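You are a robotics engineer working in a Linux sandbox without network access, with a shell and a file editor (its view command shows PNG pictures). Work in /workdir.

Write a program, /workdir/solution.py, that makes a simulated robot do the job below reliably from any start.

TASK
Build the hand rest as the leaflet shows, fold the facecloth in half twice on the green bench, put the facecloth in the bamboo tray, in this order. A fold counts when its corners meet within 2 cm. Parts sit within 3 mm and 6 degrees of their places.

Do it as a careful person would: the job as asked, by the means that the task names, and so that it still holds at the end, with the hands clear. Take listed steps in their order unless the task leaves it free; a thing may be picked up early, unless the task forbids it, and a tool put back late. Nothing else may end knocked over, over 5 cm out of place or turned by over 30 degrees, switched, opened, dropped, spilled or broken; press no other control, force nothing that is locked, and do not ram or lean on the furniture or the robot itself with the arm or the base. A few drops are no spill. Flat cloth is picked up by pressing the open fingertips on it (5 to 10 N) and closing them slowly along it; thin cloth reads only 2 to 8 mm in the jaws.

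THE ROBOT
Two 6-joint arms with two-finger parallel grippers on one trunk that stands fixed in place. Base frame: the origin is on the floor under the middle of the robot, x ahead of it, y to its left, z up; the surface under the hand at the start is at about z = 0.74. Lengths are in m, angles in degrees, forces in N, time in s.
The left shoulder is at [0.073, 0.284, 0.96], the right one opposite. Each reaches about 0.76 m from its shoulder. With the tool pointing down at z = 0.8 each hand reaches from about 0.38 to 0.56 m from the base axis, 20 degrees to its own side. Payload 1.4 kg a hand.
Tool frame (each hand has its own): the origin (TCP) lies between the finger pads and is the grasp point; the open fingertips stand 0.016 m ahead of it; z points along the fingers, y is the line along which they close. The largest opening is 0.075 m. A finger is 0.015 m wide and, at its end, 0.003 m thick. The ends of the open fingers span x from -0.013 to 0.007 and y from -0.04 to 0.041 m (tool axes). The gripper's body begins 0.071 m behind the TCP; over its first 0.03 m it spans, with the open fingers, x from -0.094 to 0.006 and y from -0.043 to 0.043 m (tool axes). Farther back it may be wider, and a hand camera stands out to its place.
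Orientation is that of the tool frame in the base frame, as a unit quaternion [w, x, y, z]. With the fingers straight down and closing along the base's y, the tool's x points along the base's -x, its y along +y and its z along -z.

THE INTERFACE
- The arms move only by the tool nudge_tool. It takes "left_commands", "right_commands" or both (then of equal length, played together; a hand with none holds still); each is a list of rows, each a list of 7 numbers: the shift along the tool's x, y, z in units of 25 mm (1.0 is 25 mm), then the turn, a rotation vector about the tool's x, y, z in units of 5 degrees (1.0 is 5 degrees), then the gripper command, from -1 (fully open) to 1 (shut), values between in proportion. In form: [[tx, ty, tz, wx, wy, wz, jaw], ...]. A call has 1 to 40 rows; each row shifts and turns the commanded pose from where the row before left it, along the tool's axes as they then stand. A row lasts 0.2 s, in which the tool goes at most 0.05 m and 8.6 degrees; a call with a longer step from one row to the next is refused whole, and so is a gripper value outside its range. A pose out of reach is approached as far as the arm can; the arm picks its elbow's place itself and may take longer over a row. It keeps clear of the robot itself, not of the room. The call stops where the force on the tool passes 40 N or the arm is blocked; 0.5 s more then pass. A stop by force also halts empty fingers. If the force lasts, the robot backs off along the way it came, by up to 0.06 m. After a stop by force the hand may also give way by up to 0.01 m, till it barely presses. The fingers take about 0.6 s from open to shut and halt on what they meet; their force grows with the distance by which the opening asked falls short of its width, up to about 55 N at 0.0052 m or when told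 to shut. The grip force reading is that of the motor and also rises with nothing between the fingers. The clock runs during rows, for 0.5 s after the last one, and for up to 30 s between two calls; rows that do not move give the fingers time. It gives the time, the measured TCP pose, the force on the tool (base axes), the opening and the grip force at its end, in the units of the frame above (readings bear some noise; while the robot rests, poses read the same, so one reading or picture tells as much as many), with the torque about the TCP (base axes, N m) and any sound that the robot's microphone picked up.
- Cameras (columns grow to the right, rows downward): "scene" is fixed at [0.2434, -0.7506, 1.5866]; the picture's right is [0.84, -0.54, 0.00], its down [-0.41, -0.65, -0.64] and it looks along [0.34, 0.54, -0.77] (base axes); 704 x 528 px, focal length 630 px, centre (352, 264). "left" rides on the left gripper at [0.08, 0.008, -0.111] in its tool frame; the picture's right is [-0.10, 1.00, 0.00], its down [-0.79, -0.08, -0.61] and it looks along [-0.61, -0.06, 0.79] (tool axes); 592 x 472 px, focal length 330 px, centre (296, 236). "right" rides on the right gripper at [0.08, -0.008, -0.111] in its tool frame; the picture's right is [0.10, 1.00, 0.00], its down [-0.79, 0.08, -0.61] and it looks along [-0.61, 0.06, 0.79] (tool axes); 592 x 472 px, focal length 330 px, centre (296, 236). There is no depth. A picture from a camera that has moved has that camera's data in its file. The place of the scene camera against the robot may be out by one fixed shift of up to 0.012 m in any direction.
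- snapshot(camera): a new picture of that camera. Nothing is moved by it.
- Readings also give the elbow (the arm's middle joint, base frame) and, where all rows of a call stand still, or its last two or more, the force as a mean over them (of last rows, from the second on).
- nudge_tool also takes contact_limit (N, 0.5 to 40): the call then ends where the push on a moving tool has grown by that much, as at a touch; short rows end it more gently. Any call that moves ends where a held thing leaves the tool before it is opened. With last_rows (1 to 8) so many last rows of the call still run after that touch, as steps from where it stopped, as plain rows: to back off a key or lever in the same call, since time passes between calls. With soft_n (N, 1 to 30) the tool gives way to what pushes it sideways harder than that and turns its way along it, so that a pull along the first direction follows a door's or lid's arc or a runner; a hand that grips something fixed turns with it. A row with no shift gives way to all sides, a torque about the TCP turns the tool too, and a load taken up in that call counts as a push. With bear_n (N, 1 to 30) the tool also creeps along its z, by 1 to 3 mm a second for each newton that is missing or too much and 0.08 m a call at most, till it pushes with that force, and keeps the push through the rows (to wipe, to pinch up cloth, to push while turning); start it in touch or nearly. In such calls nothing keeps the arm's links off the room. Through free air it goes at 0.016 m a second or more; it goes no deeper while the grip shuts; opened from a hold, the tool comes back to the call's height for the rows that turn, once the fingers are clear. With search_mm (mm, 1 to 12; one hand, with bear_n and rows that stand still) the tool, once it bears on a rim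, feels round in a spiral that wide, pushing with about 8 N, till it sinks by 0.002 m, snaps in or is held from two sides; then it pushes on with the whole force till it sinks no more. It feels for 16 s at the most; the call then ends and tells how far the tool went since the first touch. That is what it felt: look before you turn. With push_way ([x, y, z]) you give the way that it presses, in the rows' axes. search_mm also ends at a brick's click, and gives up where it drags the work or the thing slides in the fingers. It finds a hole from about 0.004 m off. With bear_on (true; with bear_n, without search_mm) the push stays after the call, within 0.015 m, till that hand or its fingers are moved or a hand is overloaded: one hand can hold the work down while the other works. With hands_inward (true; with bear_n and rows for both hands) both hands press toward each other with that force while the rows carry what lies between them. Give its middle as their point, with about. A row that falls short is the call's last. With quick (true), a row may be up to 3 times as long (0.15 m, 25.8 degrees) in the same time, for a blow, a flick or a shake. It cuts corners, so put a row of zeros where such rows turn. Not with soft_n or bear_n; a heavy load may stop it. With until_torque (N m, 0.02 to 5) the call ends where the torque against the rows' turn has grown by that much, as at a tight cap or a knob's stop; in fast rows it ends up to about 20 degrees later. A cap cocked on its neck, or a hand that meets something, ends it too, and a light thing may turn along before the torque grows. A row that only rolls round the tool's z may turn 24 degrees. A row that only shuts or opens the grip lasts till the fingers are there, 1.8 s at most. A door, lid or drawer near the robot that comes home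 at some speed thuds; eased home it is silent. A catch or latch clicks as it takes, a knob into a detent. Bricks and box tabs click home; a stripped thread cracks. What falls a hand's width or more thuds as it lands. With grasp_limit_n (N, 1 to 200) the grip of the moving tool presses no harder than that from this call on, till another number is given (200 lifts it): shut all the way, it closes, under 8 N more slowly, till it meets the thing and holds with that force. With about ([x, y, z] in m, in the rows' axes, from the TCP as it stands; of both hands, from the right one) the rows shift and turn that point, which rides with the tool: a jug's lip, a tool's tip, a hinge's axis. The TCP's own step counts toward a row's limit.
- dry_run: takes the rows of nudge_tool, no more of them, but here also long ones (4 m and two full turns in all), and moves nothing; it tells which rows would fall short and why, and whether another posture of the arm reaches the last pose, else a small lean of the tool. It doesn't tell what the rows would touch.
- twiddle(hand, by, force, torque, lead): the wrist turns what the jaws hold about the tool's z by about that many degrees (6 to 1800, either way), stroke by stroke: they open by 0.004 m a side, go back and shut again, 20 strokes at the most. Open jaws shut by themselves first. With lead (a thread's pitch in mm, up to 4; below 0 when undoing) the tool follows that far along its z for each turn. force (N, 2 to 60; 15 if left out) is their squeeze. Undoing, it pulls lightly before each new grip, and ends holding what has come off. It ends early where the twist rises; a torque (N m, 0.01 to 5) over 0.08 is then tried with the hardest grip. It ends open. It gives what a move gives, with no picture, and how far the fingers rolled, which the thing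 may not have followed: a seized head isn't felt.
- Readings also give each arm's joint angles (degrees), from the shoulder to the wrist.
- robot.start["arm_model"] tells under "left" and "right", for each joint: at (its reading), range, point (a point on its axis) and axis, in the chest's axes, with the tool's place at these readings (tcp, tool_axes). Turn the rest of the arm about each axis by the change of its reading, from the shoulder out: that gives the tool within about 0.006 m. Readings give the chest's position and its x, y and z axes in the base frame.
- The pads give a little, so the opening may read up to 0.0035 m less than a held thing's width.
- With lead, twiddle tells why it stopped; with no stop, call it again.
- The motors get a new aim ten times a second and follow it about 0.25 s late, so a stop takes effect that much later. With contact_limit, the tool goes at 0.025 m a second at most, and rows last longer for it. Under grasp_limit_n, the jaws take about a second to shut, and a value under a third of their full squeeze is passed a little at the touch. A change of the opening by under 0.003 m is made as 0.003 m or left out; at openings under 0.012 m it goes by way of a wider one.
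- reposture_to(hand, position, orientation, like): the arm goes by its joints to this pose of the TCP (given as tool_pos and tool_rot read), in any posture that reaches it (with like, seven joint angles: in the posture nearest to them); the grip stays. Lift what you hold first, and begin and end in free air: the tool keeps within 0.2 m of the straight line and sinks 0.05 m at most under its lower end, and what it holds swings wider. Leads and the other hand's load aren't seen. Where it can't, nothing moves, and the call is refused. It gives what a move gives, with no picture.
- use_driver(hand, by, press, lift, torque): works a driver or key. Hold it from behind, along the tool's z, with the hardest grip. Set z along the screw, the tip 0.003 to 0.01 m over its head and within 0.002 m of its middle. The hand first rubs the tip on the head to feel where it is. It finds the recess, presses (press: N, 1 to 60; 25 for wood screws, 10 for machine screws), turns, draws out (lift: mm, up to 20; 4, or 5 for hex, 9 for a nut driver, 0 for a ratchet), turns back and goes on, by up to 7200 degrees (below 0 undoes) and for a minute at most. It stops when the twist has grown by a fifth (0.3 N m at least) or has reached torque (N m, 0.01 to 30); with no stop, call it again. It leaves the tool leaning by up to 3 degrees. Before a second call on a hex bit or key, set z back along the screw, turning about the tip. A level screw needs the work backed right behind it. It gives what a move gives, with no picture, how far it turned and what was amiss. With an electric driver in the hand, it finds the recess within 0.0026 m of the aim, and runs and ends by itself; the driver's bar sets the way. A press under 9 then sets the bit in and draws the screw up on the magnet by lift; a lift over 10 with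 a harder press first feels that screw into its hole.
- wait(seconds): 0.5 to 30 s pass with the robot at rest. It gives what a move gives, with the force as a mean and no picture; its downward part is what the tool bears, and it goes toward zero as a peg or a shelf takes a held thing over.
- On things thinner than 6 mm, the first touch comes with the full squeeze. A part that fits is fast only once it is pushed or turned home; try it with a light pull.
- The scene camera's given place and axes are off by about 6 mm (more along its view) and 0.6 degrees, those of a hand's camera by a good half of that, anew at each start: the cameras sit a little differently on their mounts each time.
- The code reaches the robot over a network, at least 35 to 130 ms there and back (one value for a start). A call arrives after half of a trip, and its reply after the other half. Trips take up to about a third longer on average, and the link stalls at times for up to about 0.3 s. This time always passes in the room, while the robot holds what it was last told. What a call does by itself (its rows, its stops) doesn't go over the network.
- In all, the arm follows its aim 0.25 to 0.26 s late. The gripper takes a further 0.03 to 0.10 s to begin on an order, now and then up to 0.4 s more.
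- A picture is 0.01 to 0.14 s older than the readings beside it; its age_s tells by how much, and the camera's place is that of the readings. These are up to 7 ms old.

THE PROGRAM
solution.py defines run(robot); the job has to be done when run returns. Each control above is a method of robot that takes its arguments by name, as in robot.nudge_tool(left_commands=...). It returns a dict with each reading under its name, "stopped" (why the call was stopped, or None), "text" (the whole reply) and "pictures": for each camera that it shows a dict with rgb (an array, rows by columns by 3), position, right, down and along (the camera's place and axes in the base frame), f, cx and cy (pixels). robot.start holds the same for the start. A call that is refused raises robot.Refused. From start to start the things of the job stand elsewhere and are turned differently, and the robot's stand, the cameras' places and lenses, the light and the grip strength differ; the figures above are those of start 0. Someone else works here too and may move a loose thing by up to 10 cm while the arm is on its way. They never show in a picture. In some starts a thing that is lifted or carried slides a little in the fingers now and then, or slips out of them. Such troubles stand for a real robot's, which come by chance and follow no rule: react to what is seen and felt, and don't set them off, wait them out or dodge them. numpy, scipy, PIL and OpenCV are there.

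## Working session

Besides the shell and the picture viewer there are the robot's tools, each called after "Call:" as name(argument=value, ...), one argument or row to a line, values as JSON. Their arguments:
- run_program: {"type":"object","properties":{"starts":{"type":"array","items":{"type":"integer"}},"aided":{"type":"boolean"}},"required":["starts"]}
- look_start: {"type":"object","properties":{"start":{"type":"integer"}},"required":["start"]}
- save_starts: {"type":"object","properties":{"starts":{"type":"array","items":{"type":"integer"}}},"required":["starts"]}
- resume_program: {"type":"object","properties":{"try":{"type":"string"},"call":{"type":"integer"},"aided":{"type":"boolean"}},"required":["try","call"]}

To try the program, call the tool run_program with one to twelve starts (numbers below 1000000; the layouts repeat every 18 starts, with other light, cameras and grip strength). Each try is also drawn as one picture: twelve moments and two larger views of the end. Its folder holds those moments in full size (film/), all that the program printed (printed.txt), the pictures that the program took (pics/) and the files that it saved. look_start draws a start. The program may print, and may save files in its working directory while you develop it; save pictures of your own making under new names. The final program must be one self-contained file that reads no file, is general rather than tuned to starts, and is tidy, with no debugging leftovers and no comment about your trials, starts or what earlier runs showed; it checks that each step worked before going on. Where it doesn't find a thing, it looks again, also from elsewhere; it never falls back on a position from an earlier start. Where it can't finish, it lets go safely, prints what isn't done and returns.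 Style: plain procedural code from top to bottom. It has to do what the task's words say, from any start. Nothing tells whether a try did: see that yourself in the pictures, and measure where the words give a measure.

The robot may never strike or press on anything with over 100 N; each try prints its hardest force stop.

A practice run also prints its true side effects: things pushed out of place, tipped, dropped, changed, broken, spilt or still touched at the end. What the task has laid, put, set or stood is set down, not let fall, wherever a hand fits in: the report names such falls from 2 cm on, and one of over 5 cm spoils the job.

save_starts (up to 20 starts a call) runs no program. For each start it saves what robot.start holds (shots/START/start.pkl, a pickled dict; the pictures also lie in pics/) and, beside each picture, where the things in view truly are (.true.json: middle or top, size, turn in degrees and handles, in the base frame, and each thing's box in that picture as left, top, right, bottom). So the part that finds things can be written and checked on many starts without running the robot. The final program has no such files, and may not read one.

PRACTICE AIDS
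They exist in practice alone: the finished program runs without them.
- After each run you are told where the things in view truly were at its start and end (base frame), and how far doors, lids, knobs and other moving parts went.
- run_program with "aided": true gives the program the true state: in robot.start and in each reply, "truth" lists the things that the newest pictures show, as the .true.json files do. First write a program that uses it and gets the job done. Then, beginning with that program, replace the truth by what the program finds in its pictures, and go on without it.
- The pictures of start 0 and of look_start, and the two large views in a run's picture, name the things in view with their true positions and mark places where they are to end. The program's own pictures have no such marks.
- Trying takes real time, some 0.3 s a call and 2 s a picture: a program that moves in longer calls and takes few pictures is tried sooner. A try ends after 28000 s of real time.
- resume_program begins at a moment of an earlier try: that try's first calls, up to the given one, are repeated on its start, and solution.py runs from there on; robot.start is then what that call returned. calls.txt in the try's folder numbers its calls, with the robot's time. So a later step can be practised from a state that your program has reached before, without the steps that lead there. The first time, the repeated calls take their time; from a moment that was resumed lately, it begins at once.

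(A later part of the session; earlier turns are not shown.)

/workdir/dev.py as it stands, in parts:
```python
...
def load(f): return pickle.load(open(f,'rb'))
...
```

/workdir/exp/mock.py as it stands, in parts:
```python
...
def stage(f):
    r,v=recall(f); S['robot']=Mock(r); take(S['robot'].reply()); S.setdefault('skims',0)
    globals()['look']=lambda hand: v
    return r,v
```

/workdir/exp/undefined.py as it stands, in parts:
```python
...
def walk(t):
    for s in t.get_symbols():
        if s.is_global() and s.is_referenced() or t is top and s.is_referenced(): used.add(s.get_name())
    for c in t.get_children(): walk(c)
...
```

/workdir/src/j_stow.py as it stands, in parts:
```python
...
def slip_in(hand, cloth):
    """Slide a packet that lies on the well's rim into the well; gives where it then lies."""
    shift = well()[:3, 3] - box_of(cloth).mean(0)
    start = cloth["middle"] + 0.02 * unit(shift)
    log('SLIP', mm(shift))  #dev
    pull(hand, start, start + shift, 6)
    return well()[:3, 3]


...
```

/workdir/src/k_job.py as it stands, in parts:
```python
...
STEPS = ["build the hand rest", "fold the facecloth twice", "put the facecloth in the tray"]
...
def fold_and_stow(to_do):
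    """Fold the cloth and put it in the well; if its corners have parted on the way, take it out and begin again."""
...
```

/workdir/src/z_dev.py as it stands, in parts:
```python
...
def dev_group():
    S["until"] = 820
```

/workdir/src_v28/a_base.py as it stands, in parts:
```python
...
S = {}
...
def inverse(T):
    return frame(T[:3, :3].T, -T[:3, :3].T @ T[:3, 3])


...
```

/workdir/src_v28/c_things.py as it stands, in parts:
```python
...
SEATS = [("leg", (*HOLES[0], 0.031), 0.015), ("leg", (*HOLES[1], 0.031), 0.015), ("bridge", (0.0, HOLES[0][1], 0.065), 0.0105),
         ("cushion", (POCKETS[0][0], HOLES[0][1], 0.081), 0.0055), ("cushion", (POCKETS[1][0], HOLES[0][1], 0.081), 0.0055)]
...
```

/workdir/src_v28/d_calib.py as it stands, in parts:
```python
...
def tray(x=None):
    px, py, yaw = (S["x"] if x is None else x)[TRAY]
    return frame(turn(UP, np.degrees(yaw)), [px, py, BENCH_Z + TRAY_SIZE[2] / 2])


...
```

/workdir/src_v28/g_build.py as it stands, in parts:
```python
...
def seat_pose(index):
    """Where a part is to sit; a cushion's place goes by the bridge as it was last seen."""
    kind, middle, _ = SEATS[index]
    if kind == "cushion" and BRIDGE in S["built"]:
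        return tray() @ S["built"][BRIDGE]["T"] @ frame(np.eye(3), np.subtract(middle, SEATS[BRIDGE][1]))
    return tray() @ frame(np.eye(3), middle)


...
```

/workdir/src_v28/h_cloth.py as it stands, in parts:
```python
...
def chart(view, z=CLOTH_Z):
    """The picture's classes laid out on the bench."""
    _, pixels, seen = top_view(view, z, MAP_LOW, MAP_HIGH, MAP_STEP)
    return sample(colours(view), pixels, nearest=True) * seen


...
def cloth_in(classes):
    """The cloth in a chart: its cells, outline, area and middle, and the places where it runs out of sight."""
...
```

```bash
cd /workdir && sed -i 's/pull(hand, start, start + shift, 6)/pull(hand, start, start + shift, 5)/' src/j_stow.py && sed -i 's/S\["until"\] = 820/S["until"] = 760/' src/z_dev.py && ./build.sh exp/none.py | tail -1 | cut -c1-300; python3 -m pyflakes solution.py 2>/dev/null | head; sed -n '/^def put_in_tray/,/^def clear_hands/p' src/k_job.py | cut -c1-170
```

```text
def put_in_tray(hand, cloth):
    """Stow the packet, trying anew while it lies unharmed beside the well; gives the cloth."""
    for _ in range(4):
        over_well = beyond(cloth["middle"], well(), WELL_SIZE) < 0
        cloth = survey(slip_in(hand, cloth) if over_well else stow(hand, cloth))
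        cshow('stowed'); log('OUT', mm([beyond(cloth["outline"], well(), WELL_SIZE).max()]), mm(apply(inverse(well()), box_of(cloth).mean(0))), round(wrap(heading_of(axes
        if in_well(cloth) or outline_error(cloth, 2) > 0.015:
            break
    return cloth


def fold_and_stow(to_do):
    """Fold the cloth and put it in the well; if its corners have parted on the way, take it out and begin again."""
    hand, cloth = nearest_hand(well()[:3, 3]), survey()
    for attempt in range(3):
        for _ in range(3 if attempt else 0):
            if on_tray(cloth):
                cloth = survey(take_back(hand, cloth))
                cshow('undone')  #dev
        to_do[:] = STEPS[1:]
        cloth = fold_twice(cloth, attempt > 0)
        to_do[:] = STEPS[2:]
        cloth = put_in_tray(hand, cloth)
        if in_well(cloth) and outline_error(cloth, 2) < 0.012:
            return
        if S['now']['t'] > S.get('until', 1e9): break  #dev
    raise Unfinished("the facecloth does not lie neatly in the well")


def clear_hands():
```

Call:
run_program(
  starts=[180,181,182,183,184,185,187,188,189,191,192,194],
  aided=true,
)

```text
start 180: the program ran to its end; ended at 16 s after 5 calls; force stops 0; side effects: none; picture: runs/065_start180/film.png
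truly, at the start (base frame, m): walnut bridge middle [0.446, -0.419, 0.756], turned 155.0 degrees; brass leg middle [0.553, -0.315, 0.782], turned -26.0 degrees; brass leg middle [0.472, -0.275, 0.782], turned -26.0 degrees; wrist cushion middle [0.531, -0.375, 0.759], turned 152.0 degrees; wrist cushion middle [0.429, -0.325, 0.759], turned 156.0 degrees; facecloth middle [0.479, 0.192, 0.755], its own corners [[0.428, 0.248, 0.743], [0.363, 0.136, 0.752], [0.596, 0.139, 0.743], [0.561, 0.337, 0.746]], 48% lying open; green bench top [0.577, -0.053, 0.74], turned -90.0 degrees; bamboo tray top [0.471, -0.369, 0.747], turned 154.0 degrees; bamboo tray middle [0.457, -0.397, 0.751], turned 154.0 degrees
truly, at the end (base frame, m): walnut bridge middle [0.446, -0.419, 0.756], turned 155.0 degrees; brass leg middle [0.553, -0.315, 0.782], turned -26.0 degrees; brass leg middle [0.472, -0.275, 0.782], turned -26.0 degrees; wrist cushion middle [0.531, -0.375, 0.759], turned 152.0 degrees; wrist cushion middle [0.429, -0.325, 0.759], turned 156.0 degrees; facecloth middle [0.479, 0.192, 0.755], its own corners [[0.428, 0.248, 0.743], [0.363, 0.136, 0.752], [0.596, 0.139, 0.743], [0.561, 0.337, 0.746]], 48% lying open; green bench top [0.577, -0.053, 0.74], turned -90.0 degrees; bamboo tray top [0.471, -0.369, 0.747], turned 154.0 degrees; bamboo tray middle [0.457, -0.397, 0.751], turned 154.0 degrees

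start 181: the program ran to its end; ended at 18 s after 5 calls; force stops 0; side effects: none; picture: runs/065_start181/film.png
truly, at the start (base frame, m): walnut bridge middle [0.42, -0.159, 0.756], turned 22.0 degrees; brass leg middle [0.424, -0.308, 0.782], turned -159.0 degrees; brass leg middle [0.508, -0.276, 0.782], turned -159.0 degrees; wrist cushion middle [0.394, -0.251, 0.759], turned 19.0 degrees; wrist cushion middle [0.501, -0.21, 0.759], turned 23.0 degrees; facecloth middle [0.492, 0.268, 0.756], its own corners [[0.464, 0.291, 0.743], [0.378, 0.243, 0.75], [0.595, 0.234, 0.743], [0.546, 0.402, 0.745]], 43% lying open; green bench top [0.527, 0.047, 0.74], turned -90.0 degrees; bamboo tray top [0.44, -0.211, 0.747], turned 21.0 degrees; bamboo tray middle [0.429, -0.182, 0.751], turned 21.0 degrees
truly, at the end (base frame, m): walnut bridge middle [0.42, -0.159, 0.756], turned 22.0 degrees; brass leg middle [0.424, -0.308, 0.782], turned -159.0 degrees; brass leg middle [0.508, -0.276, 0.782], turned -159.0 degrees; wrist cushion middle [0.394, -0.251, 0.759], turned 19.0 degrees; wrist cushion middle [0.501, -0.21, 0.759], turned 23.0 degrees; facecloth middle [0.492, 0.268, 0.756], its own corners [[0.464, 0.291, 0.743], [0.378, 0.243, 0.75], [0.595, 0.234, 0.743], [0.546, 0.402, 0.745]], 43% lying open; green bench top [0.527, 0.047, 0.74], turned -90.0 degrees; bamboo tray top [0.44, -0.211, 0.747], turned 21.0 degrees; bamboo tray middle [0.429, -0.182, 0.751], turned 21.0 degrees

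start 182: the program ran to its end; ended at 15 s after 5 calls; force stops 0; side effects: none; picture: runs/065_start182/film.png
truly, at the start (base frame, m): walnut bridge middle [0.461, -0.262, 0.756], turned 87.0 degrees; brass leg middle [0.598, -0.322, 0.782], turned -94.0 degrees; brass leg middle [0.605, -0.232, 0.782], turned -94.0 degrees; wrist cushion middle [0.534, -0.324, 0.759], turned 84.0 degrees; wrist cushion middle [0.542, -0.211, 0.759], turned 88.0 degrees; facecloth middle [0.556, 0.329, 0.754], its own corners [[0.496, 0.405, 0.743], [0.434, 0.289, 0.753], [0.672, 0.252, 0.743], [0.67, 0.454, 0.746]], 51% lying open; green bench top [0.627, 0.097, 0.74], turned -90.0 degrees; bamboo tray top [0.517, -0.266, 0.747], turned 86.0 degrees; bamboo tray middle [0.486, -0.264, 0.751], turned 86.0 degrees
truly, at the end (base frame, m): walnut bridge middle [0.461, -0.262, 0.756], turned 87.0 degrees; brass leg middle [0.598, -0.322, 0.782], turned -94.0 degrees; brass leg middle [0.605, -0.232, 0.782], turned -94.0 degrees; wrist cushion middle [0.534, -0.324, 0.759], turned 84.0 degrees; wrist cushion middle [0.542, -0.211, 0.759], turned 88.0 degrees; facecloth middle [0.556, 0.329, 0.754], its own corners [[0.496, 0.405, 0.743], [0.434, 0.289, 0.753], [0.672, 0.252, 0.743], [0.67, 0.454, 0.746]], 51% lying open; green bench top [0.627, 0.097, 0.74], turned -90.0 degrees; bamboo tray top [0.517, -0.266, 0.747], turned 86.0 degrees; bamboo tray middle [0.486, -0.264, 0.751], turned 86.0 degrees

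start 183: the program ran to its end; ended at 15 s after 5 calls; force stops 0; side effects: none; picture: runs/065_start183/film.png
truly, at the start (base frame, m): walnut bridge middle [0.46, -0.278, 0.756], turned 173.0 degrees; brass leg middle [0.528, -0.144, 0.782], turned -8.0 degrees; brass leg middle [0.439, -0.132, 0.782], turned -8.0 degrees; wrist cushion middle [0.526, -0.209, 0.759], turned 170.0 degrees; wrist cushion middle [0.413, -0.194, 0.759], turned 174.0 degrees; facecloth middle [0.455, 0.152, 0.756], its own corners [[0.399, 0.205, 0.743], [0.347, 0.086, 0.753], [0.584, 0.103, 0.743], [0.496, 0.302, 0.746]], 45% lying open; green bench top [0.527, -0.003, 0.74], turned -90.0 degrees; bamboo tray top [0.467, -0.222, 0.747], turned 172.0 degrees; bamboo tray middle [0.463, -0.252, 0.751], turned 172.0 degrees
truly, at the end (base frame, m): walnut bridge middle [0.46, -0.278, 0.756], turned 173.0 degrees; brass leg middle [0.528, -0.144, 0.782], turned -8.0 degrees; brass leg middle [0.439, -0.132, 0.782], turned -8.0 degrees; wrist cushion middle [0.526, -0.209, 0.759], turned 170.0 degrees; wrist cushion middle [0.413, -0.194, 0.759], turned 174.0 degrees; facecloth middle [0.455, 0.152, 0.756], its own corners [[0.399, 0.205, 0.743], [0.347, 0.086, 0.753], [0.584, 0.103, 0.743], [0.496, 0.302, 0.746]], 45% lying open; green bench top [0.527, -0.003, 0.74], turned -90.0 degrees; bamboo tray top [0.467, -0.222, 0.747], turned 172.0 degrees; bamboo tray middle [0.463, -0.252, 0.751], turned 172.0 degrees

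start 184: the program ran to its end; ended at 18 s after 5 calls; force stops 0; side effects: none; picture: runs/065_start184/film.png
truly, at the start (base frame, m): walnut bridge middle [0.353, -0.201, 0.756], turned 8.0 degrees; brass leg middle [0.321, -0.347, 0.782], turned -173.0 degrees; brass leg middle [0.41, -0.336, 0.782], turned -173.0 degrees; wrist cushion middle [0.306, -0.285, 0.759], turned 5.0 degrees; wrist cushion middle [0.419, -0.271, 0.759], turned 9.0 degrees; facecloth middle [0.444, 0.223, 0.755], its own corners [[0.404, 0.282, 0.743], [0.324, 0.183, 0.752], [0.549, 0.159, 0.743], [0.55, 0.353, 0.746]], 48% lying open; green bench top [0.527, 0.047, 0.74], turned -90.0 degrees; bamboo tray top [0.36, -0.257, 0.747], turned 7.0 degrees; bamboo tray middle [0.356, -0.226, 0.751], turned 7.0 degrees; hand rest leaflet middle [0.729, -0.116, 0.873], turned -84.0 degrees
truly, at the end (base frame, m): walnut bridge middle [0.353, -0.201, 0.756], turned 8.0 degrees; brass leg middle [0.321, -0.347, 0.782], turned -173.0 degrees; brass leg middle [0.41, -0.336, 0.782], turned -173.0 degrees; wrist cushion middle [0.306, -0.285, 0.759], turned 5.0 degrees; wrist cushion middle [0.419, -0.271, 0.759], turned 9.0 degrees; facecloth middle [0.444, 0.223, 0.755], its own corners [[0.404, 0.282, 0.743], [0.324, 0.183, 0.752], [0.549, 0.159, 0.743], [0.55, 0.353, 0.746]], 48% lying open; green bench top [0.527, 0.047, 0.74], turned -90.0 degrees; bamboo tray top [0.36, -0.257, 0.747], turned 7.0 degrees; bamboo tray middle [0.356, -0.226, 0.751], turned 7.0 degrees

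start 185: the program ran to its end; ended at 17 s after 5 calls; force stops 0; side effects: none; picture: runs/065_start185/film.png
truly, at the start (base frame, m): walnut bridge middle [0.429, -0.225, 0.756], turned -25.0 degrees; brass leg middle [0.322, -0.329, 0.782], turned 154.0 degrees; brass leg middle [0.403, -0.369, 0.782], turned 154.0 degrees; wrist cushion middle [0.344, -0.269, 0.759], turned -28.0 degrees; wrist cushion middle [0.446, -0.319, 0.759], turned -24.0 degrees; facecloth middle [0.455, 0.301, 0.755], its own corners [[0.412, 0.362, 0.743], [0.335, 0.263, 0.753], [0.56, 0.239, 0.743], [0.562, 0.43, 0.746]], 49% lying open; green bench top [0.577, 0.097, 0.74], turned -90.0 degrees; bamboo tray top [0.404, -0.275, 0.747], turned -26.0 degrees; bamboo tray middle [0.417, -0.247, 0.751], turned -26.0 degrees
truly, at the end (base frame, m): walnut bridge middle [0.429, -0.225, 0.756], turned -25.0 degrees; brass leg middle [0.322, -0.329, 0.782], turned 154.0 degrees; brass leg middle [0.403, -0.369, 0.782], turned 154.0 degrees; wrist cushion middle [0.344, -0.269, 0.759], turned -28.0 degrees; wrist cushion middle [0.446, -0.319, 0.759], turned -24.0 degrees; facecloth middle [0.455, 0.301, 0.755], its own corners [[0.412, 0.362, 0.743], [0.335, 0.263, 0.753], [0.56, 0.239, 0.743], [0.562, 0.43, 0.746]], 49% lying open; green bench top [0.577, 0.097, 0.74], turned -90.0 degrees; bamboo tray top [0.404, -0.275, 0.747], turned -26.0 degrees; bamboo tray middle [0.417, -0.247, 0.751], turned -26.0 degrees

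start 187: the program ran to its end; ended at 16 s after 5 calls; force stops 0; side effects: none; picture: runs/065_start187/film.png
truly, at the start (base frame, m): walnut bridge middle [0.403, -0.263, 0.756], turned -132.0 degrees; brass leg middle [0.334, -0.13, 0.782], turned 47.0 degrees; brass leg middle [0.273, -0.196, 0.782], turned 47.0 degrees; wrist cushion middle [0.386, -0.169, 0.759], turned -135.0 degrees; wrist cushion middle [0.308, -0.252, 0.759], turned -131.0 degrees; facecloth middle [0.491, 0.147, 0.755], its own corners [[0.393, 0.202, 0.743], [0.39, 0.068, 0.754], [0.618, 0.127, 0.743], [0.521, 0.304, 0.745]], 50% lying open; green bench top [0.528, -0.053, 0.74], turned -90.0 degrees; bamboo tray top [0.362, -0.225, 0.747], turned -133.0 degrees; bamboo tray middle [0.384, -0.246, 0.751], turned -133.0 degrees; hand rest leaflet middle [0.725, -0.24, 0.873], turned -88.0 degrees
truly, at the end (base frame, m): walnut bridge middle [0.403, -0.263, 0.756], turned -132.0 degrees; brass leg middle [0.334, -0.13, 0.782], turned 47.0 degrees; brass leg middle [0.273, -0.196, 0.782], turned 47.0 degrees; wrist cushion middle [0.386, -0.169, 0.759], turned -135.0 degrees; wrist cushion middle [0.308, -0.252, 0.759], turned -131.0 degrees; facecloth middle [0.491, 0.147, 0.755], its own corners [[0.393, 0.202, 0.743], [0.39, 0.068, 0.754], [0.618, 0.127, 0.743], [0.521, 0.304, 0.745]], 50% lying open; green bench top [0.528, -0.053, 0.74], turned -90.0 degrees; bamboo tray top [0.362, -0.225, 0.747], turned -133.0 degrees; bamboo tray middle [0.384, -0.246, 0.751], turned -133.0 degrees

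start 188: the program ran to its end; ended at 16 s after 5 calls; force stops 0; side effects: none; picture: runs/065_start188/film.png
truly, at the start (base frame, m): walnut bridge middle [0.418, -0.187, 0.756], turned -96.0 degrees; brass leg middle [0.284, -0.12, 0.782], turned 83.0 degrees; brass leg middle [0.273, -0.209, 0.782], turned 83.0 degrees; wrist cushion middle [0.348, -0.121, 0.759], turned -99.0 degrees; wrist cushion middle [0.334, -0.234, 0.759], turned -95.0 degrees; facecloth middle [0.488, 0.209, 0.756], its own corners [[0.442, 0.292, 0.743], [0.362, 0.186, 0.757], [0.592, 0.112, 0.743], [0.598, 0.328, 0.746]], 47% lying open; green bench top [0.577, 0.047, 0.74], turned -90.0 degrees; bamboo tray top [0.362, -0.18, 0.747], turned -97.0 degrees; bamboo tray middle [0.393, -0.184, 0.751], turned -97.0 degrees
truly, at the end (base frame, m): walnut bridge middle [0.418, -0.187, 0.756], turned -96.0 degrees; brass leg middle [0.284, -0.12, 0.782], turned 83.0 degrees; wrist cushion middle [0.348, -0.121, 0.759], turned -99.0 degrees; wrist cushion middle [0.334, -0.234, 0.759], turned -95.0 degrees; facecloth middle [0.488, 0.209, 0.756], its own corners [[0.442, 0.292, 0.743], [0.362, 0.186, 0.757], [0.592, 0.112, 0.743], [0.598, 0.328, 0.746]], 47% lying open; green bench top [0.577, 0.047, 0.74], turned -90.0 degrees; bamboo tray top [0.362, -0.18, 0.747], turned -97.0 degrees; bamboo tray middle [0.393, -0.184, 0.751], turned -97.0 degrees

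start 189: the program ran to its end; ended at 16 s after 5 calls; force stops 0; side effects: none; picture: runs/065_start189/film.png
truly, at the start (base frame, m): walnut bridge middle [0.426, -0.334, 0.756], turned -162.0 degrees; brass leg middle [0.431, -0.185, 0.782], turned 17.0 degrees; brass leg middle [0.345, -0.212, 0.782], turned 17.0 degrees; wrist cushion middle [0.457, -0.244, 0.759], turned -165.0 degrees; wrist cushion middle [0.348, -0.278, 0.759], turned -161.0 degrees; facecloth middle [0.443, 0.219, 0.755], its own corners [[0.371, 0.255, 0.743], [0.347, 0.139, 0.753], [0.578, 0.213, 0.743], [0.466, 0.386, 0.745]], 47% lying open; green bench top [0.527, -0.003, 0.74], turned -90.0 degrees; bamboo tray top [0.409, -0.281, 0.747], turned -163.0 degrees; bamboo tray middle [0.418, -0.31, 0.751], turned -163.0 degrees; hand rest leaflet middle [0.736, -0.192, 0.873], turned -89.0 degrees
truly, at the end (base frame, m): walnut bridge middle [0.426, -0.334, 0.756], turned -162.0 degrees; brass leg middle [0.431, -0.185, 0.782], turned 17.0 degrees; brass leg middle [0.345, -0.212, 0.782], turned 17.0 degrees; wrist cushion middle [0.457, -0.244, 0.759], turned -165.0 degrees; wrist cushion middle [0.348, -0.278, 0.759], turned -161.0 degrees; facecloth middle [0.443, 0.219, 0.755], its own corners [[0.371, 0.255, 0.743], [0.347, 0.139, 0.753], [0.578, 0.213, 0.743], [0.466, 0.386, 0.745]], 47% lying open; green bench top [0.527, -0.003, 0.74], turned -90.0 degrees; bamboo tray top [0.409, -0.281, 0.747], turned -163.0 degrees; bamboo tray middle [0.418, -0.31, 0.751], turned -163.0 degrees

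start 191: the program ran to its end; ended at 16 s after 5 calls; force stops 0; side effects: none; picture: runs/065_start191/film.png
truly, at the start (base frame, m): walnut bridge middle [0.304, -0.243, 0.756], turned 69.0 degrees; brass leg middle [0.417, -0.342, 0.782], turned -112.0 degrees; brass leg middle [0.45, -0.258, 0.782], turned -112.0 degrees; wrist cushion middle [0.355, -0.325, 0.759], turned 66.0 degrees; wrist cushion middle [0.397, -0.219, 0.759], turned 70.0 degrees; facecloth middle [0.372, 0.307, 0.755], its own corners [[0.302, 0.332, 0.743], [0.298, 0.205, 0.752], [0.494, 0.32, 0.743], [0.371, 0.47, 0.746]], 48% lying open; green bench top [0.477, 0.147, 0.74], turned -90.0 degrees; bamboo tray top [0.356, -0.264, 0.747], turned 68.0 degrees; bamboo tray middle [0.327, -0.253, 0.751], turned 68.0 degrees; hand rest leaflet middle [0.689, 0.003, 0.873], turned -95.0 degrees
truly, at the end (base frame, m): walnut bridge middle [0.304, -0.243, 0.756], turned 69.0 degrees; brass leg middle [0.417, -0.342, 0.782], turned -112.0 degrees; brass leg middle [0.45, -0.258, 0.782], turned -112.0 degrees; wrist cushion middle [0.355, -0.325, 0.759], turned 66.0 degrees; wrist cushion middle [0.397, -0.219, 0.759], turned 70.0 degrees; facecloth middle [0.372, 0.307, 0.755], its own corners [[0.302, 0.332, 0.743], [0.298, 0.205, 0.752], [0.494, 0.32, 0.743], [0.371, 0.47, 0.746]], 48% lying open; green bench top [0.477, 0.147, 0.74], turned -90.0 degrees; bamboo tray top [0.356, -0.264, 0.747], turned 68.0 degrees; bamboo tray middle [0.327, -0.253, 0.751], turned 68.0 degrees

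start 192: the program ran to its end; ended at 17 s after 5 calls; force stops 0; side effects: none; picture: runs/065_start192/film.png
truly, at the start (base frame, m): walnut bridge middle [0.535, -0.262, 0.756], turned 2.0 degrees; brass leg middle [0.486, -0.403, 0.782], turned -179.0 degrees; brass leg middle [0.576, -0.402, 0.782], turned -179.0 degrees; wrist cushion middle [0.478, -0.339, 0.759], turned -1.0 degrees; wrist cushion middle [0.592, -0.338, 0.759], turned 3.0 degrees; facecloth middle [0.592, 0.169, 0.756], its own corners [[0.55, 0.234, 0.743], [0.471, 0.131, 0.751], [0.702, 0.104, 0.743], [0.695, 0.296, 0.746]], 48% lying open; green bench top [0.628, -0.003, 0.74], turned -90.0 degrees; bamboo tray top [0.535, -0.318, 0.747], turned 1.0 degrees; bamboo tray middle [0.535, -0.287, 0.751], turned 1.0 degrees
truly, at the end (base frame, m): walnut bridge middle [0.535, -0.262, 0.756], turned 2.0 degrees; brass leg middle [0.486, -0.403, 0.782], turned -179.0 degrees; brass leg middle [0.576, -0.402, 0.782], turned -179.0 degrees; wrist cushion middle [0.478, -0.339, 0.759], turned -1.0 degrees; wrist cushion middle [0.592, -0.338, 0.759], turned 3.0 degrees; facecloth middle [0.592, 0.169, 0.756], its own corners [[0.55, 0.234, 0.743], [0.471, 0.131, 0.751], [0.702, 0.104, 0.743], [0.695, 0.296, 0.746]], 48% lying open; green bench top [0.628, -0.003, 0.74], turned -90.0 degrees; bamboo tray top [0.535, -0.318, 0.747], turned 1.0 degrees; bamboo tray middle [0.535, -0.287, 0.751], turned 1.0 degrees

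start 194: the program ran to its end; ended at 17 s after 5 calls; force stops 0; side effects: none; picture: runs/065_start194/film.png
truly, at the start (base frame, m): walnut bridge middle [0.494, -0.232, 0.756], turned 175.0 degrees; brass leg middle [0.559, -0.098, 0.782], turned -6.0 degrees; brass leg middle [0.47, -0.088, 0.782], turned -6.0 degrees; wrist cushion middle [0.559, -0.162, 0.759], turned 172.0 degrees; wrist cushion middle [0.446, -0.15, 0.759], turned 176.0 degrees; facecloth middle [0.527, 0.176, 0.755], its own corners [[0.461, 0.195, 0.743], [0.442, 0.087, 0.752], [0.649, 0.195, 0.743], [0.519, 0.343, 0.745]], 48% lying open; green bench top [0.628, -0.003, 0.74], turned -90.0 degrees; bamboo tray top [0.5, -0.177, 0.747], turned 174.0 degrees; bamboo tray middle [0.497, -0.207, 0.751], turned 174.0 degrees
truly, at the end (base frame, m): walnut bridge middle [0.494, -0.232, 0.756], turned 175.0 degrees; brass leg middle [0.559, -0.098, 0.782], turned -6.0 degrees; brass leg middle [0.47, -0.088, 0.782], turned -6.0 degrees; wrist cushion middle [0.559, -0.162, 0.759], turned 172.0 degrees; wrist cushion middle [0.446, -0.15, 0.759], turned 176.0 degrees; facecloth middle [0.527, 0.176, 0.755], its own corners [[0.461, 0.195, 0.743], [0.442, 0.087, 0.752], [0.649, 0.195, 0.743], [0.519, 0.343, 0.745]], 48% lying open; green bench top [0.628, -0.003, 0.74], turned -90.0 degrees; bamboo tray top [0.5, -0.177, 0.747], turned 174.0 degrees; bamboo tray middle [0.497, -0.207, 0.751], turned 174.0 degrees
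```

```bash
cd /workdir && tail -15 runs/065_start180/log.txt | cut -c1-200; grep -n "STEPS\|^GRIP\|^HOLD\|^SLANT\|^SKEW\|PLEAT =" solution.py | cut -c1-140; cat exp/undefined.py
```

```text
[  11.4] FAILED Traceback (most recent call last):
  File "solution.py", line 2557, in run
    note_parts(view)
    ~~~~~~~~~~^^^^^^
  File "solution.py", line 1048, in note_parts
    found = list(filter(believable, [dict(kind=kind, T=inverse(tray()) @ T, eye=view["T"][:3, 3]) for T in find_parts(view, kind, built)]))
  File "solution.py", line 1041, in believable
    return (on_tray(part) or twice) and sum(alike(part, gone) for gone in S["mistaken"]) < 2
            ~~~~~~~^^^^^^
  File "solution.py", line 2397, in on_tray
    return beyond(cloth["outline"], tray(), TRAY_SIZE).min() < 0
                  ~~~~~^^^^^^^^^^^
KeyError: 'outline'

[  15.6] TRUTH end open 0.48 top 0.794 [[428, 248, 743], [363, 136, 752], [596, 139, 743], [561, 337, 746]] sides [130, 233, 201, 160] 
972:GRIP_HEIGHT = dict(leg=0.010, bridge=0.0025, cushion=0.0045)
2284:HOLD, SLANT, GRIP, SKEW = 0.022, 35, (0.028, -0.035), 10
2286:PLEAT = dict(PINCH, width=0.07, tilt=0, draw=0, force=10, most=0.04)
2431:STEPS = ["build the hand rest", "fold the facecloth twice", "put the facecloth in the tray"]
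2526:        to_do[:] = STEPS[1:]
2528:        to_do[:] = STEPS[2:]
2553:    to_do = list(STEPS)
2560:        to_do[:] = STEPS[1:]
import ast,builtins,sys,symtable
src=open(sys.argv[1]).read(); top=symtable.symtable(src,'f','exec')
known={s.get_name() for s in top.get_symbols() if s.is_assigned() or s.is_imported() or s.is_namespace()}|set(dir(builtins))
used=set()
def walk(t):
    for s in t.get_symbols():
        if s.is_global() and s.is_referenced() or t is top and s.is_referenced(): used.add(s.get_name())
    for c in t.get_children(): walk(c)
walk(top)
if used-known: print('UNDEFINED',used-known); sys.exit(1)
if len(sys.argv)>2: print('unused',sorted(known-used-set(dir(builtins))))
```

```bash
cd /workdir && sed -i 's/on_tray(cloth)/over_tray(cloth)/' src/j_stow.py src/k_job.py && cat >> exp/undefined.py <<'E'
import collections
names=[]
for n in ast.parse(src).body:
    if isinstance(n,(ast.FunctionDef,ast.ClassDef)): names.append(n.name)
    elif isinstance(n,ast.Assign): names+=[x.id for t in n.targets for x in ast.walk(t) if isinstance(x,ast.Name)]
dup=[k for k,c in collections.Counter(names).items() if c>1]
if dup: print('DUPLICATE',dup)
E
./build.sh exp/none.py; python3 exp/s14.py 2>&1 | tail -1 | cut -c1-150; python3 - <<'E'
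exec(open('/workdir/exp/mock.py').read())
f=load('exp/packets.pkl')['3'] if '3' in load('exp/packets.pkl') else load('exp/packets.pkl')[3]
r,v=stage(f); cl=cloth_in(chart(v)); S['laid']=0
S['built']={k:dict(kind=SEATS[k][0],T=inverse(tray())@seat_pose(k),home=True) for k in range(len(SEATS))}
survey=lambda *a: cl
fold_twice=lambda c,f: c
overview=lambda h: None
def log(*a): pass
slip_in('right',cl)
try: fold_and_stow(list(STEPS))
except Unfinished as e: print('ok',e)
E
```

```text
16 r [20, 0] ['l'] [([49, 118, 324, 41], array([-67.,  10.,  15.])), (0, 10)] 4 4 0.0s []
ok the facecloth does not lie neatly in the well
```

Call:
run_program(
  starts=[180,181,182,183,184,185,187,188,189,191,192,194],
  aided=true,
)

```text
start 180: the program ran to its end; ended at 707 s after 406 calls; force stops 0; side effects: none; picture: runs/066_start180/film.png
truly, at the start (base frame, m): walnut bridge middle [0.446, -0.419, 0.756], turned 155.0 degrees; brass leg middle [0.553, -0.315, 0.782], turned -26.0 degrees; brass leg middle [0.472, -0.275, 0.782], turned -26.0 degrees; wrist cushion middle [0.531, -0.375, 0.759], turned 152.0 degrees; wrist cushion middle [0.429, -0.325, 0.759], turned 156.0 degrees; facecloth middle [0.479, 0.192, 0.755], its own corners [[0.428, 0.248, 0.743], [0.363, 0.136, 0.752], [0.596, 0.139, 0.743], [0.561, 0.337, 0.746]], 48% lying open; green bench top [0.577, -0.053, 0.74], turned -90.0 degrees; bamboo tray top [0.471, -0.369, 0.747], turned 154.0 degrees; bamboo tray middle [0.457, -0.397, 0.751], turned 154.0 degrees
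truly, at the end (base frame, m): walnut bridge middle [0.409, -0.497, 0.816], turned 154.0 degrees; brass leg middle [0.346, -0.466, 0.782], turned -91.0 degrees; wrist cushion middle [0.362, -0.474, 0.832], turned 154.0 degrees; wrist cushion middle [0.455, -0.52, 0.832], turned 154.0 degrees; facecloth middle [0.473, -0.357, 0.759], its own corners [[0.396, -0.412, 0.751], [0.39, -0.419, 0.762], [0.385, -0.403, 0.767], [0.398, -0.396, 0.75]], 28% lying open; green bench top [0.577, -0.053, 0.74], turned -90.0 degrees; bamboo tray top [0.471, -0.369, 0.747], turned 154.0 degrees; bamboo tray middle [0.457, -0.397, 0.751], turned 154.0 degrees

start 181: the program ran to its end; ended at 618 s after 383 calls; force stops 0; side effects: none; picture: runs/066_start181/film.png
truly, at the start (base frame, m): walnut bridge middle [0.42, -0.159, 0.756], turned 22.0 degrees; brass leg middle [0.424, -0.308, 0.782], turned -159.0 degrees; brass leg middle [0.508, -0.276, 0.782], turned -159.0 degrees; wrist cushion middle [0.394, -0.251, 0.759], turned 19.0 degrees; wrist cushion middle [0.501, -0.21, 0.759], turned 23.0 degrees; facecloth middle [0.492, 0.268, 0.756], its own corners [[0.464, 0.291, 0.743], [0.378, 0.243, 0.75], [0.595, 0.234, 0.743], [0.546, 0.402, 0.745]], 43% lying open; green bench top [0.527, 0.047, 0.74], turned -90.0 degrees; bamboo tray top [0.44, -0.211, 0.747], turned 21.0 degrees; bamboo tray middle [0.429, -0.182, 0.751], turned 21.0 degrees
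truly, at the end (base frame, m): walnut bridge middle [0.388, -0.079, 0.816], turned 21.0 degrees; brass leg middle [0.323, -0.104, 0.782], turned 127.0 degrees; brass leg middle [0.454, -0.053, 0.782], turned -173.0 degrees; wrist cushion middle [0.34, -0.097, 0.832], turned 21.0 degrees; wrist cushion middle [0.435, -0.06, 0.832], turned 21.0 degrees; facecloth middle [0.442, -0.198, 0.761], its own corners [[0.409, -0.29, 0.757], [0.419, -0.295, 0.759], [0.386, -0.282, 0.767], [0.41, -0.278, 0.751]], 28% lying open; green bench top [0.527, 0.047, 0.74], turned -90.0 degrees; bamboo tray top [0.44, -0.211, 0.747], turned 21.0 degrees; bamboo tray middle [0.429, -0.182, 0.751], turned 21.0 degrees
truly, parts that move: light switch rocker turns from -7 (shut) to 7 (open) degrees: 7 at the start, 7 to 7 on the way, 7 at the end

start 182: the program ran to its end; ended at 624 s after 384 calls; force stops 1, the hardest at 40 N; side effects: none; picture: runs/066_start182/film.png
truly, at the start (base frame, m): walnut bridge middle [0.461, -0.262, 0.756], turned 87.0 degrees; brass leg middle [0.598, -0.322, 0.782], turned -94.0 degrees; brass leg middle [0.605, -0.232, 0.782], turned -94.0 degrees; wrist cushion middle [0.534, -0.324, 0.759], turned 84.0 degrees; wrist cushion middle [0.542, -0.211, 0.759], turned 88.0 degrees; facecloth middle [0.556, 0.329, 0.754], its own corners [[0.496, 0.405, 0.743], [0.434, 0.289, 0.753], [0.672, 0.252, 0.743], [0.67, 0.454, 0.746]], 51% lying open; green bench top [0.627, 0.097, 0.74], turned -90.0 degrees; bamboo tray top [0.517, -0.266, 0.747], turned 86.0 degrees; bamboo tray middle [0.486, -0.264, 0.751], turned 86.0 degrees
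truly, at the end (base frame, m): walnut bridge middle [0.375, -0.257, 0.816], turned 86.0 degrees; brass leg middle [0.37, -0.326, 0.782], turned -91.0 degrees; brass leg middle [0.38, -0.186, 0.782], turned -65.0 degrees; wrist cushion middle [0.371, -0.308, 0.832], turned -94.0 degrees; wrist cushion middle [0.378, -0.206, 0.832], turned -94.0 degrees; facecloth middle [0.51, -0.255, 0.759], its own corners [[0.555, -0.338, 0.772], [0.583, -0.322, 0.759], [0.571, -0.328, 0.756], [0.568, -0.325, 0.75]], 27% lying open; green bench top [0.627, 0.097, 0.74], turned -90.0 degrees; bamboo tray top [0.517, -0.266, 0.747], turned 86.0 degrees; bamboo tray middle [0.486, -0.264, 0.751], turned 86.0 degrees

start 183: the program ran to its end; ended at 718 s after 425 calls; force stops 0; side effects: none; picture: runs/066_start183/film.png
truly, at the start (base frame, m): walnut bridge middle [0.46, -0.278, 0.756], turned 173.0 degrees; brass leg middle [0.528, -0.144, 0.782], turned -8.0 degrees; brass leg middle [0.439, -0.132, 0.782], turned -8.0 degrees; wrist cushion middle [0.526, -0.209, 0.759], turned 170.0 degrees; wrist cushion middle [0.413, -0.194, 0.759], turned 174.0 degrees; facecloth middle [0.455, 0.152, 0.756], its own corners [[0.399, 0.205, 0.743], [0.347, 0.086, 0.753], [0.584, 0.103, 0.743], [0.496, 0.302, 0.746]], 45% lying open; green bench top [0.527, -0.003, 0.74], turned -90.0 degrees; bamboo tray top [0.467, -0.222, 0.747], turned 172.0 degrees; bamboo tray middle [0.463, -0.252, 0.751], turned 172.0 degrees
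truly, at the end (base frame, m): walnut bridge middle [0.447, -0.363, 0.816], turned 172.0 degrees; brass leg middle [0.378, -0.354, 0.782], turned -79.0 degrees; wrist cushion middle [0.396, -0.356, 0.832], turned 172.0 degrees; wrist cushion middle [0.497, -0.37, 0.832], turned 172.0 degrees; facecloth middle [0.479, -0.215, 0.76], its own corners [[0.404, -0.274, 0.755], [0.405, -0.285, 0.76], [0.388, -0.262, 0.763], [0.409, -0.261, 0.75]], 28% lying open; green bench top [0.527, -0.003, 0.74], turned -90.0 degrees; bamboo tray top [0.467, -0.222, 0.747], turned 172.0 degrees; bamboo tray middle [0.463, -0.253, 0.751], turned 172.0 degrees

start 184: the program ran to its end; ended at 894 s after 517 calls; force stops 0; side effects: none; picture: runs/066_start184/film.png
truly, at the start (base frame, m): walnut bridge middle [0.353, -0.201, 0.756], turned 8.0 degrees; brass leg middle [0.321, -0.347, 0.782], turned -173.0 degrees; brass leg middle [0.41, -0.336, 0.782], turned -173.0 degrees; wrist cushion middle [0.306, -0.285, 0.759], turned 5.0 degrees; wrist cushion middle [0.419, -0.271, 0.759], turned 9.0 degrees; facecloth middle [0.444, 0.223, 0.755], its own corners [[0.404, 0.282, 0.743], [0.324, 0.183, 0.752], [0.549, 0.159, 0.743], [0.55, 0.353, 0.746]], 48% lying open; green bench top [0.527, 0.047, 0.74], turned -90.0 degrees; bamboo tray top [0.36, -0.257, 0.747], turned 7.0 degrees; bamboo tray middle [0.356, -0.226, 0.751], turned 7.0 degrees; hand rest leaflet middle [0.729, -0.116, 0.873], turned -84.0 degrees
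truly, at the end (base frame, m): walnut bridge middle [0.342, -0.116, 0.816], turned 7.0 degrees; brass leg middle [0.273, -0.124, 0.782], turned -147.0 degrees; wrist cushion middle [0.291, -0.122, 0.832], turned 7.0 degrees; wrist cushion middle [0.392, -0.11, 0.832], turned 7.0 degrees; facecloth middle [0.372, -0.24, 0.759], its own corners [[0.315, -0.317, 0.753], [0.318, -0.307, 0.75], [0.297, -0.305, 0.771], [0.317, -0.327, 0.758]], 28% lying open; green bench top [0.527, 0.047, 0.74], turned -90.0 degrees; bamboo tray top [0.36, -0.257, 0.747], turned 7.0 degrees; bamboo tray middle [0.356, -0.226, 0.751], turned 7.0 degrees

start 185: the program ran to its end; ended at 636 s after 384 calls; force stops 0; side effects: none; picture: runs/066_start185/film.png
truly, at the start (base frame, m): walnut bridge middle [0.429, -0.225, 0.756], turned -25.0 degrees; brass leg middle [0.322, -0.329, 0.782], turned 154.0 degrees; brass leg middle [0.403, -0.369, 0.782], turned 154.0 degrees; wrist cushion middle [0.344, -0.269, 0.759], turned -28.0 degrees; wrist cushion middle [0.446, -0.319, 0.759], turned -24.0 degrees; facecloth middle [0.455, 0.301, 0.755], its own corners [[0.412, 0.362, 0.743], [0.335, 0.263, 0.753], [0.56, 0.239, 0.743], [0.562, 0.43, 0.746]], 49% lying open; green bench top [0.577, 0.097, 0.74], turned -90.0 degrees; bamboo tray top [0.404, -0.275, 0.747], turned -26.0 degrees; bamboo tray middle [0.417, -0.247, 0.751], turned -26.0 degrees
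truly, at the end (base frame, m): walnut bridge middle [0.465, -0.147, 0.816], turned -26.0 degrees; brass leg middle [0.403, -0.116, 0.782], turned -176.0 degrees; brass leg middle [0.529, -0.178, 0.782], turned 155.0 degrees; wrist cushion middle [0.419, -0.124, 0.832], turned -26.0 degrees; wrist cushion middle [0.511, -0.168, 0.832], turned -26.0 degrees; facecloth middle [0.39, -0.289, 0.76], its own corners [[0.477, -0.25, 0.754], [0.487, -0.253, 0.754], [0.486, -0.277, 0.767], [0.469, -0.264, 0.75]], 28% lying open; green bench top [0.577, 0.097, 0.74], turned -90.0 degrees; bamboo tray top [0.404, -0.275, 0.747], turned -26.0 degrees; bamboo tray middle [0.417, -0.247, 0.751], turned -26.0 degrees

start 187: the program ran to its end; ended at 1012 s after 617 calls; force stops 2, the hardest at 40 N; side effects: none; picture: runs/066_start187/film.png
truly, at the start (base frame, m): walnut bridge middle [0.403, -0.263, 0.756], turned -132.0 degrees; brass leg middle [0.334, -0.13, 0.782], turned 47.0 degrees; brass leg middle [0.273, -0.196, 0.782], turned 47.0 degrees; wrist cushion middle [0.386, -0.169, 0.759], turned -135.0 degrees; wrist cushion middle [0.308, -0.252, 0.759], turned -131.0 degrees; facecloth middle [0.491, 0.147, 0.755], its own corners [[0.393, 0.202, 0.743], [0.39, 0.068, 0.754], [0.618, 0.127, 0.743], [0.521, 0.304, 0.745]], 50% lying open; green bench top [0.528, -0.053, 0.74], turned -90.0 degrees; bamboo tray top [0.362, -0.225, 0.747], turned -133.0 degrees; bamboo tray middle [0.384, -0.246, 0.751], turned -133.0 degrees; hand rest leaflet middle [0.725, -0.24, 0.873], turned -88.0 degrees
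truly, at the end (base frame, m): walnut bridge middle [0.465, -0.323, 0.816], turned -134.0 degrees; brass leg middle [0.417, -0.373, 0.782], turned 80.0 degrees; brass leg middle [0.513, -0.271, 0.782], turned 59.0 degrees; wrist cushion middle [0.43, -0.36, 0.832], turned -134.0 degrees; wrist cushion middle [0.499, -0.286, 0.832], turned -134.0 degrees; facecloth middle [0.348, -0.217, 0.758], its own corners [[0.37, -0.319, 0.76], [0.349, -0.311, 0.778], [0.352, -0.305, 0.754], [0.367, -0.31, 0.75]], 28% lying open; green bench top [0.528, -0.053, 0.74], turned -90.0 degrees; bamboo tray top [0.362, -0.225, 0.747], turned -133.0 degrees; bamboo tray middle [0.384, -0.246, 0.751], turned -133.0 degrees

start 188: the program ran to its end; ended at 923 s after 537 calls; force stops 0; side effects: none; picture: runs/066_start188/film.png
truly, at the start (base frame, m): walnut bridge middle [0.418, -0.187, 0.756], turned -96.0 degrees; brass leg middle [0.284, -0.12, 0.782], turned 83.0 degrees; brass leg middle [0.273, -0.209, 0.782], turned 83.0 degrees; wrist cushion middle [0.348, -0.121, 0.759], turned -99.0 degrees; wrist cushion middle [0.334, -0.234, 0.759], turned -95.0 degrees; facecloth middle [0.488, 0.209, 0.756], its own corners [[0.442, 0.292, 0.743], [0.362, 0.186, 0.757], [0.592, 0.112, 0.743], [0.598, 0.328, 0.746]], 47% lying open; green bench top [0.577, 0.047, 0.74], turned -90.0 degrees; bamboo tray top [0.362, -0.18, 0.747], turned -97.0 degrees; bamboo tray middle [0.393, -0.184, 0.751], turned -97.0 degrees
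truly, at the end (base frame, m): walnut bridge middle [0.503, -0.197, 0.816], turned -97.0 degrees; brass leg middle [0.495, -0.267, 0.782], turned 102.0 degrees; brass leg middle [0.512, -0.128, 0.782], turned -6.0 degrees; wrist cushion middle [0.498, -0.249, 0.832], turned -97.0 degrees; wrist cushion middle [0.509, -0.147, 0.832], turned -97.0 degrees; facecloth middle [0.355, -0.166, 0.761], its own corners [[0.426, -0.237, 0.763], [0.408, -0.249, 0.779], [0.4, -0.229, 0.75], [0.416, -0.237, 0.75]], 26% lying open; green bench top [0.577, 0.047, 0.74], turned -90.0 degrees; bamboo tray top [0.362, -0.18, 0.747], turned -97.0 degrees; bamboo tray middle [0.393, -0.184, 0.751], turned -97.0 degrees

start 189: the program ran to its end; ended at 868 s after 489 calls; force stops 0; side effects: none; picture: runs/066_start189/film.png
truly, at the start (base frame, m): walnut bridge middle [0.426, -0.334, 0.756], turned -162.0 degrees; brass leg middle [0.431, -0.185, 0.782], turned 17.0 degrees; brass leg middle [0.345, -0.212, 0.782], turned 17.0 degrees; wrist cushion middle [0.457, -0.244, 0.759], turned -165.0 degrees; wrist cushion middle [0.348, -0.278, 0.759], turned -161.0 degrees; facecloth middle [0.443, 0.219, 0.755], its own corners [[0.371, 0.255, 0.743], [0.347, 0.139, 0.753], [0.578, 0.213, 0.743], [0.466, 0.386, 0.745]], 47% lying open; green bench top [0.527, -0.003, 0.74], turned -90.0 degrees; bamboo tray top [0.409, -0.281, 0.747], turned -163.0 degrees; bamboo tray middle [0.418, -0.31, 0.751], turned -163.0 degrees; hand rest leaflet middle [0.736, -0.192, 0.873], turned -89.0 degrees
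truly, at the end (base frame, m): walnut bridge middle [0.451, -0.417, 0.816], turned -163.0 degrees; brass leg middle [0.384, -0.437, 0.782], turned 153.0 degrees; brass leg middle [0.518, -0.396, 0.782], turned 18.0 degrees; wrist cushion middle [0.402, -0.433, 0.832], turned -163.0 degrees; wrist cushion middle [0.5, -0.401, 0.832], turned -163.0 degrees; facecloth middle [0.455, 0.053, 0.743], its own corners [[0.616, 0.18, 0.743], [0.581, -0.105, 0.751], [0.301, -0.084, 0.743], [0.324, 0.21, 0.745]], 100% lying open; green bench top [0.527, -0.003, 0.74], turned -90.0 degrees; bamboo tray top [0.409, -0.281, 0.747], turned -163.0 degrees; bamboo tray middle [0.418, -0.31, 0.751], turned -163.0 degrees
Not done: fold the facecloth twice, put the facecloth in the tray (the facecloth would not lie flat).

start 191: the program ran to its end; ended at 798 s after 492 calls; force stops 0; side effects: none; picture: runs/066_start191/film.png
truly, at the start (base frame, m): walnut bridge middle [0.304, -0.243, 0.756], turned 69.0 degrees; brass leg middle [0.417, -0.342, 0.782], turned -112.0 degrees; brass leg middle [0.45, -0.258, 0.782], turned -112.0 degrees; wrist cushion middle [0.355, -0.325, 0.759], turned 66.0 degrees; wrist cushion middle [0.397, -0.219, 0.759], turned 70.0 degrees; facecloth middle [0.372, 0.307, 0.755], its own corners [[0.302, 0.332, 0.743], [0.298, 0.205, 0.752], [0.494, 0.32, 0.743], [0.371, 0.47, 0.746]], 48% lying open; green bench top [0.477, 0.147, 0.74], turned -90.0 degrees; bamboo tray top [0.356, -0.264, 0.747], turned 68.0 degrees; bamboo tray middle [0.327, -0.253, 0.751], turned 68.0 degrees; hand rest leaflet middle [0.689, 0.003, 0.873], turned -95.0 degrees
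truly, at the end (base frame, m): walnut bridge middle [0.224, -0.213, 0.816], turned 69.0 degrees; wrist cushion middle [0.205, -0.26, 0.832], turned 69.0 degrees; wrist cushion middle [0.242, -0.165, 0.832], turned 69.0 degrees; facecloth middle [0.436, 0.305, 0.752], its own corners [[0.497, 0.249, 0.743], [0.498, 0.24, 0.75], [0.544, 0.261, 0.743], [0.518, 0.255, 0.762]], 30% lying open; green bench top [0.477, 0.147, 0.74], turned -90.0 degrees; bamboo tray top [0.356, -0.264, 0.747], turned 68.0 degrees; bamboo tray middle [0.327, -0.253, 0.751], turned 68.0 degrees
Not done: fold the facecloth twice, put the facecloth in the tray (the folds did not come out right).

start 192: the program ran to its end; ended at 641 s after 386 calls; force stops 0; side effects: none; picture: runs/066_start192/film.png
truly, at the start (base frame, m): walnut bridge middle [0.535, -0.262, 0.756], turned 2.0 degrees; brass leg middle [0.486, -0.403, 0.782], turned -179.0 degrees; brass leg middle [0.576, -0.402, 0.782], turned -179.0 degrees; wrist cushion middle [0.478, -0.339, 0.759], turned -1.0 degrees; wrist cushion middle [0.592, -0.338, 0.759], turned 3.0 degrees; facecloth middle [0.592, 0.169, 0.756], its own corners [[0.55, 0.234, 0.743], [0.471, 0.131, 0.751], [0.702, 0.104, 0.743], [0.695, 0.296, 0.746]], 48% lying open; green bench top [0.628, -0.003, 0.74], turned -90.0 degrees; bamboo tray top [0.535, -0.318, 0.747], turned 1.0 degrees; bamboo tray middle [0.535, -0.287, 0.751], turned 1.0 degrees
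truly, at the end (base frame, m): walnut bridge middle [0.534, -0.176, 0.816], turned 0.0 degrees; brass leg middle [0.464, -0.176, 0.782], turned 91.0 degrees; brass leg middle [0.604, -0.175, 0.782], turned 165.0 degrees; wrist cushion middle [0.483, -0.175, 0.832], turned 0.0 degrees; wrist cushion middle [0.585, -0.175, 0.832], turned 0.0 degrees; facecloth middle [0.546, -0.308, 0.761], its own corners [[0.487, -0.385, 0.752], [0.48, -0.389, 0.76], [0.463, -0.375, 0.764], [0.494, -0.367, 0.75]], 28% lying open; green bench top [0.628, -0.003, 0.74], turned -90.0 degrees; bamboo tray top [0.535, -0.318, 0.747], turned 0.0 degrees; bamboo tray middle [0.535, -0.287, 0.751], turned 0.0 degrees

start 194: the program ran to its end; ended at 885 s after 538 calls; force stops 0; side effects: none; picture: runs/066_start194/film.png
truly, at the start (base frame, m): walnut bridge middle [0.494, -0.232, 0.756], turned 175.0 degrees; brass leg middle [0.559, -0.098, 0.782], turned -6.0 degrees; brass leg middle [0.47, -0.088, 0.782], turned -6.0 degrees; wrist cushion middle [0.559, -0.162, 0.759], turned 172.0 degrees; wrist cushion middle [0.446, -0.15, 0.759], turned 176.0 degrees; facecloth middle [0.527, 0.176, 0.755], its own corners [[0.461, 0.195, 0.743], [0.442, 0.087, 0.752], [0.649, 0.195, 0.743], [0.519, 0.343, 0.745]], 48% lying open; green bench top [0.628, -0.003, 0.74], turned -90.0 degrees; bamboo tray top [0.5, -0.177, 0.747], turned 174.0 degrees; bamboo tray middle [0.497, -0.207, 0.751], turned 174.0 degrees
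truly, at the end (base frame, m): walnut bridge middle [0.484, -0.318, 0.816], turned 173.0 degrees; brass leg middle [0.415, -0.31, 0.782], turned 98.0 degrees; brass leg middle [0.554, -0.326, 0.782], turned 155.0 degrees; wrist cushion middle [0.433, -0.313, 0.832], turned 173.0 degrees; wrist cushion middle [0.534, -0.324, 0.832], turned 173.0 degrees; facecloth middle [0.46, 0.142, 0.743], its own corners [[0.346, 0.318, 0.747], [0.637, 0.254, 0.743], [0.576, -0.031, 0.743], [0.286, 0.026, 0.747]], 100% lying open; green bench top [0.628, -0.003, 0.74], turned -90.0 degrees; bamboo tray top [0.5, -0.177, 0.747], turned 174.0 degrees; bamboo tray middle [0.497, -0.207, 0.751], turned 174.0 degrees
Not done: fold the facecloth twice, put the facecloth in the tray (the facecloth would not lie flat).
```

```bash
cd /workdir && python3 exp/m8.py 066 | cut -c1-330
```

```text
180 48@261 p:60 p:71 H:91 H:100 F1:53[13,16]@542 F2:28[14,23]@614 *:28
181 43@171 p:56 p:66 H:64 H**:99 F1:52[8,13]@450 F2:27[20,29]@514 s*:28
182 51@177 p:62 p:64 p:63 s:66 H:100 F1:51[14,17]@452 F2:28[25,27]@527 s*:27
183 45@223 p:59 p:61 p:60 *H:51 p:72 H:100 F1:51[12,14]@564 F2:28[22,24]@650 *:28
184 48@192 p:61 p:70 p:71 H:80 H:100 F1:53[15,16]@540 R2(2.5)(2.3):100@631 F1:53[9,13]@722 F2:28[32,33]@792 s:28
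185 49@184 p:60 p:66 H:76 H:100 F1:52[12,13]@469 F2:28[18,20]@536 s*:28
187 50@175 p:60 p:60 s:57 s:68 H:89 H:100 F1:51[21,35]@498 R2(!40.0)(2.3)(!75.0)(!75.0):63@576 H:72 p:74 s:69 s:76 H:100 F1:53[21,22]@866 F2:28[23,25]@949 *:28
188 **:47 p:62 p:70 H:75 H:96 H:97 F1:52[9,41]@575 R2(!39.8)(4.3)(3.4):100@675 F1:52[19,25]@747 F2:28[20,25]@820 s:26
189 47@230 p:59 p:59 p:60 H:69 p:69 s:67 s:69 p:75 p:75 s:73 K(!39.8)(!40.0)(2.5)*:27@650 p:37 p:49 H:80 H:100 X the facecloth 
191 *:48 p:57 p:71 H:76 H:96 F1:52[13,25]@476 F2:28[34,41]@542 sR4(3.6)(2.1):99@645 F1:52[9,14]@715 F2:30[33,51]@792 X the folds did 
192 *:48 p:62 p:73 H:79 H:100 F1:53[19,21]@485 F2:28[18,19]@571 *:28
194 48@214 p:62 H:100 F1:51[18,23]@389 F2:28[20,22]@455 *:28 R4(!74.9)(!74.9)(!74.9)(!74.9):32@597 R4(!74.9)(!74.9)(!74.9)(!74.9):32@617 R4(!74.9)(!74.9)(!74.9)(!74.9):32@637 p:33 s:32 s:34 H:52 H:100 X the facecloth 
```

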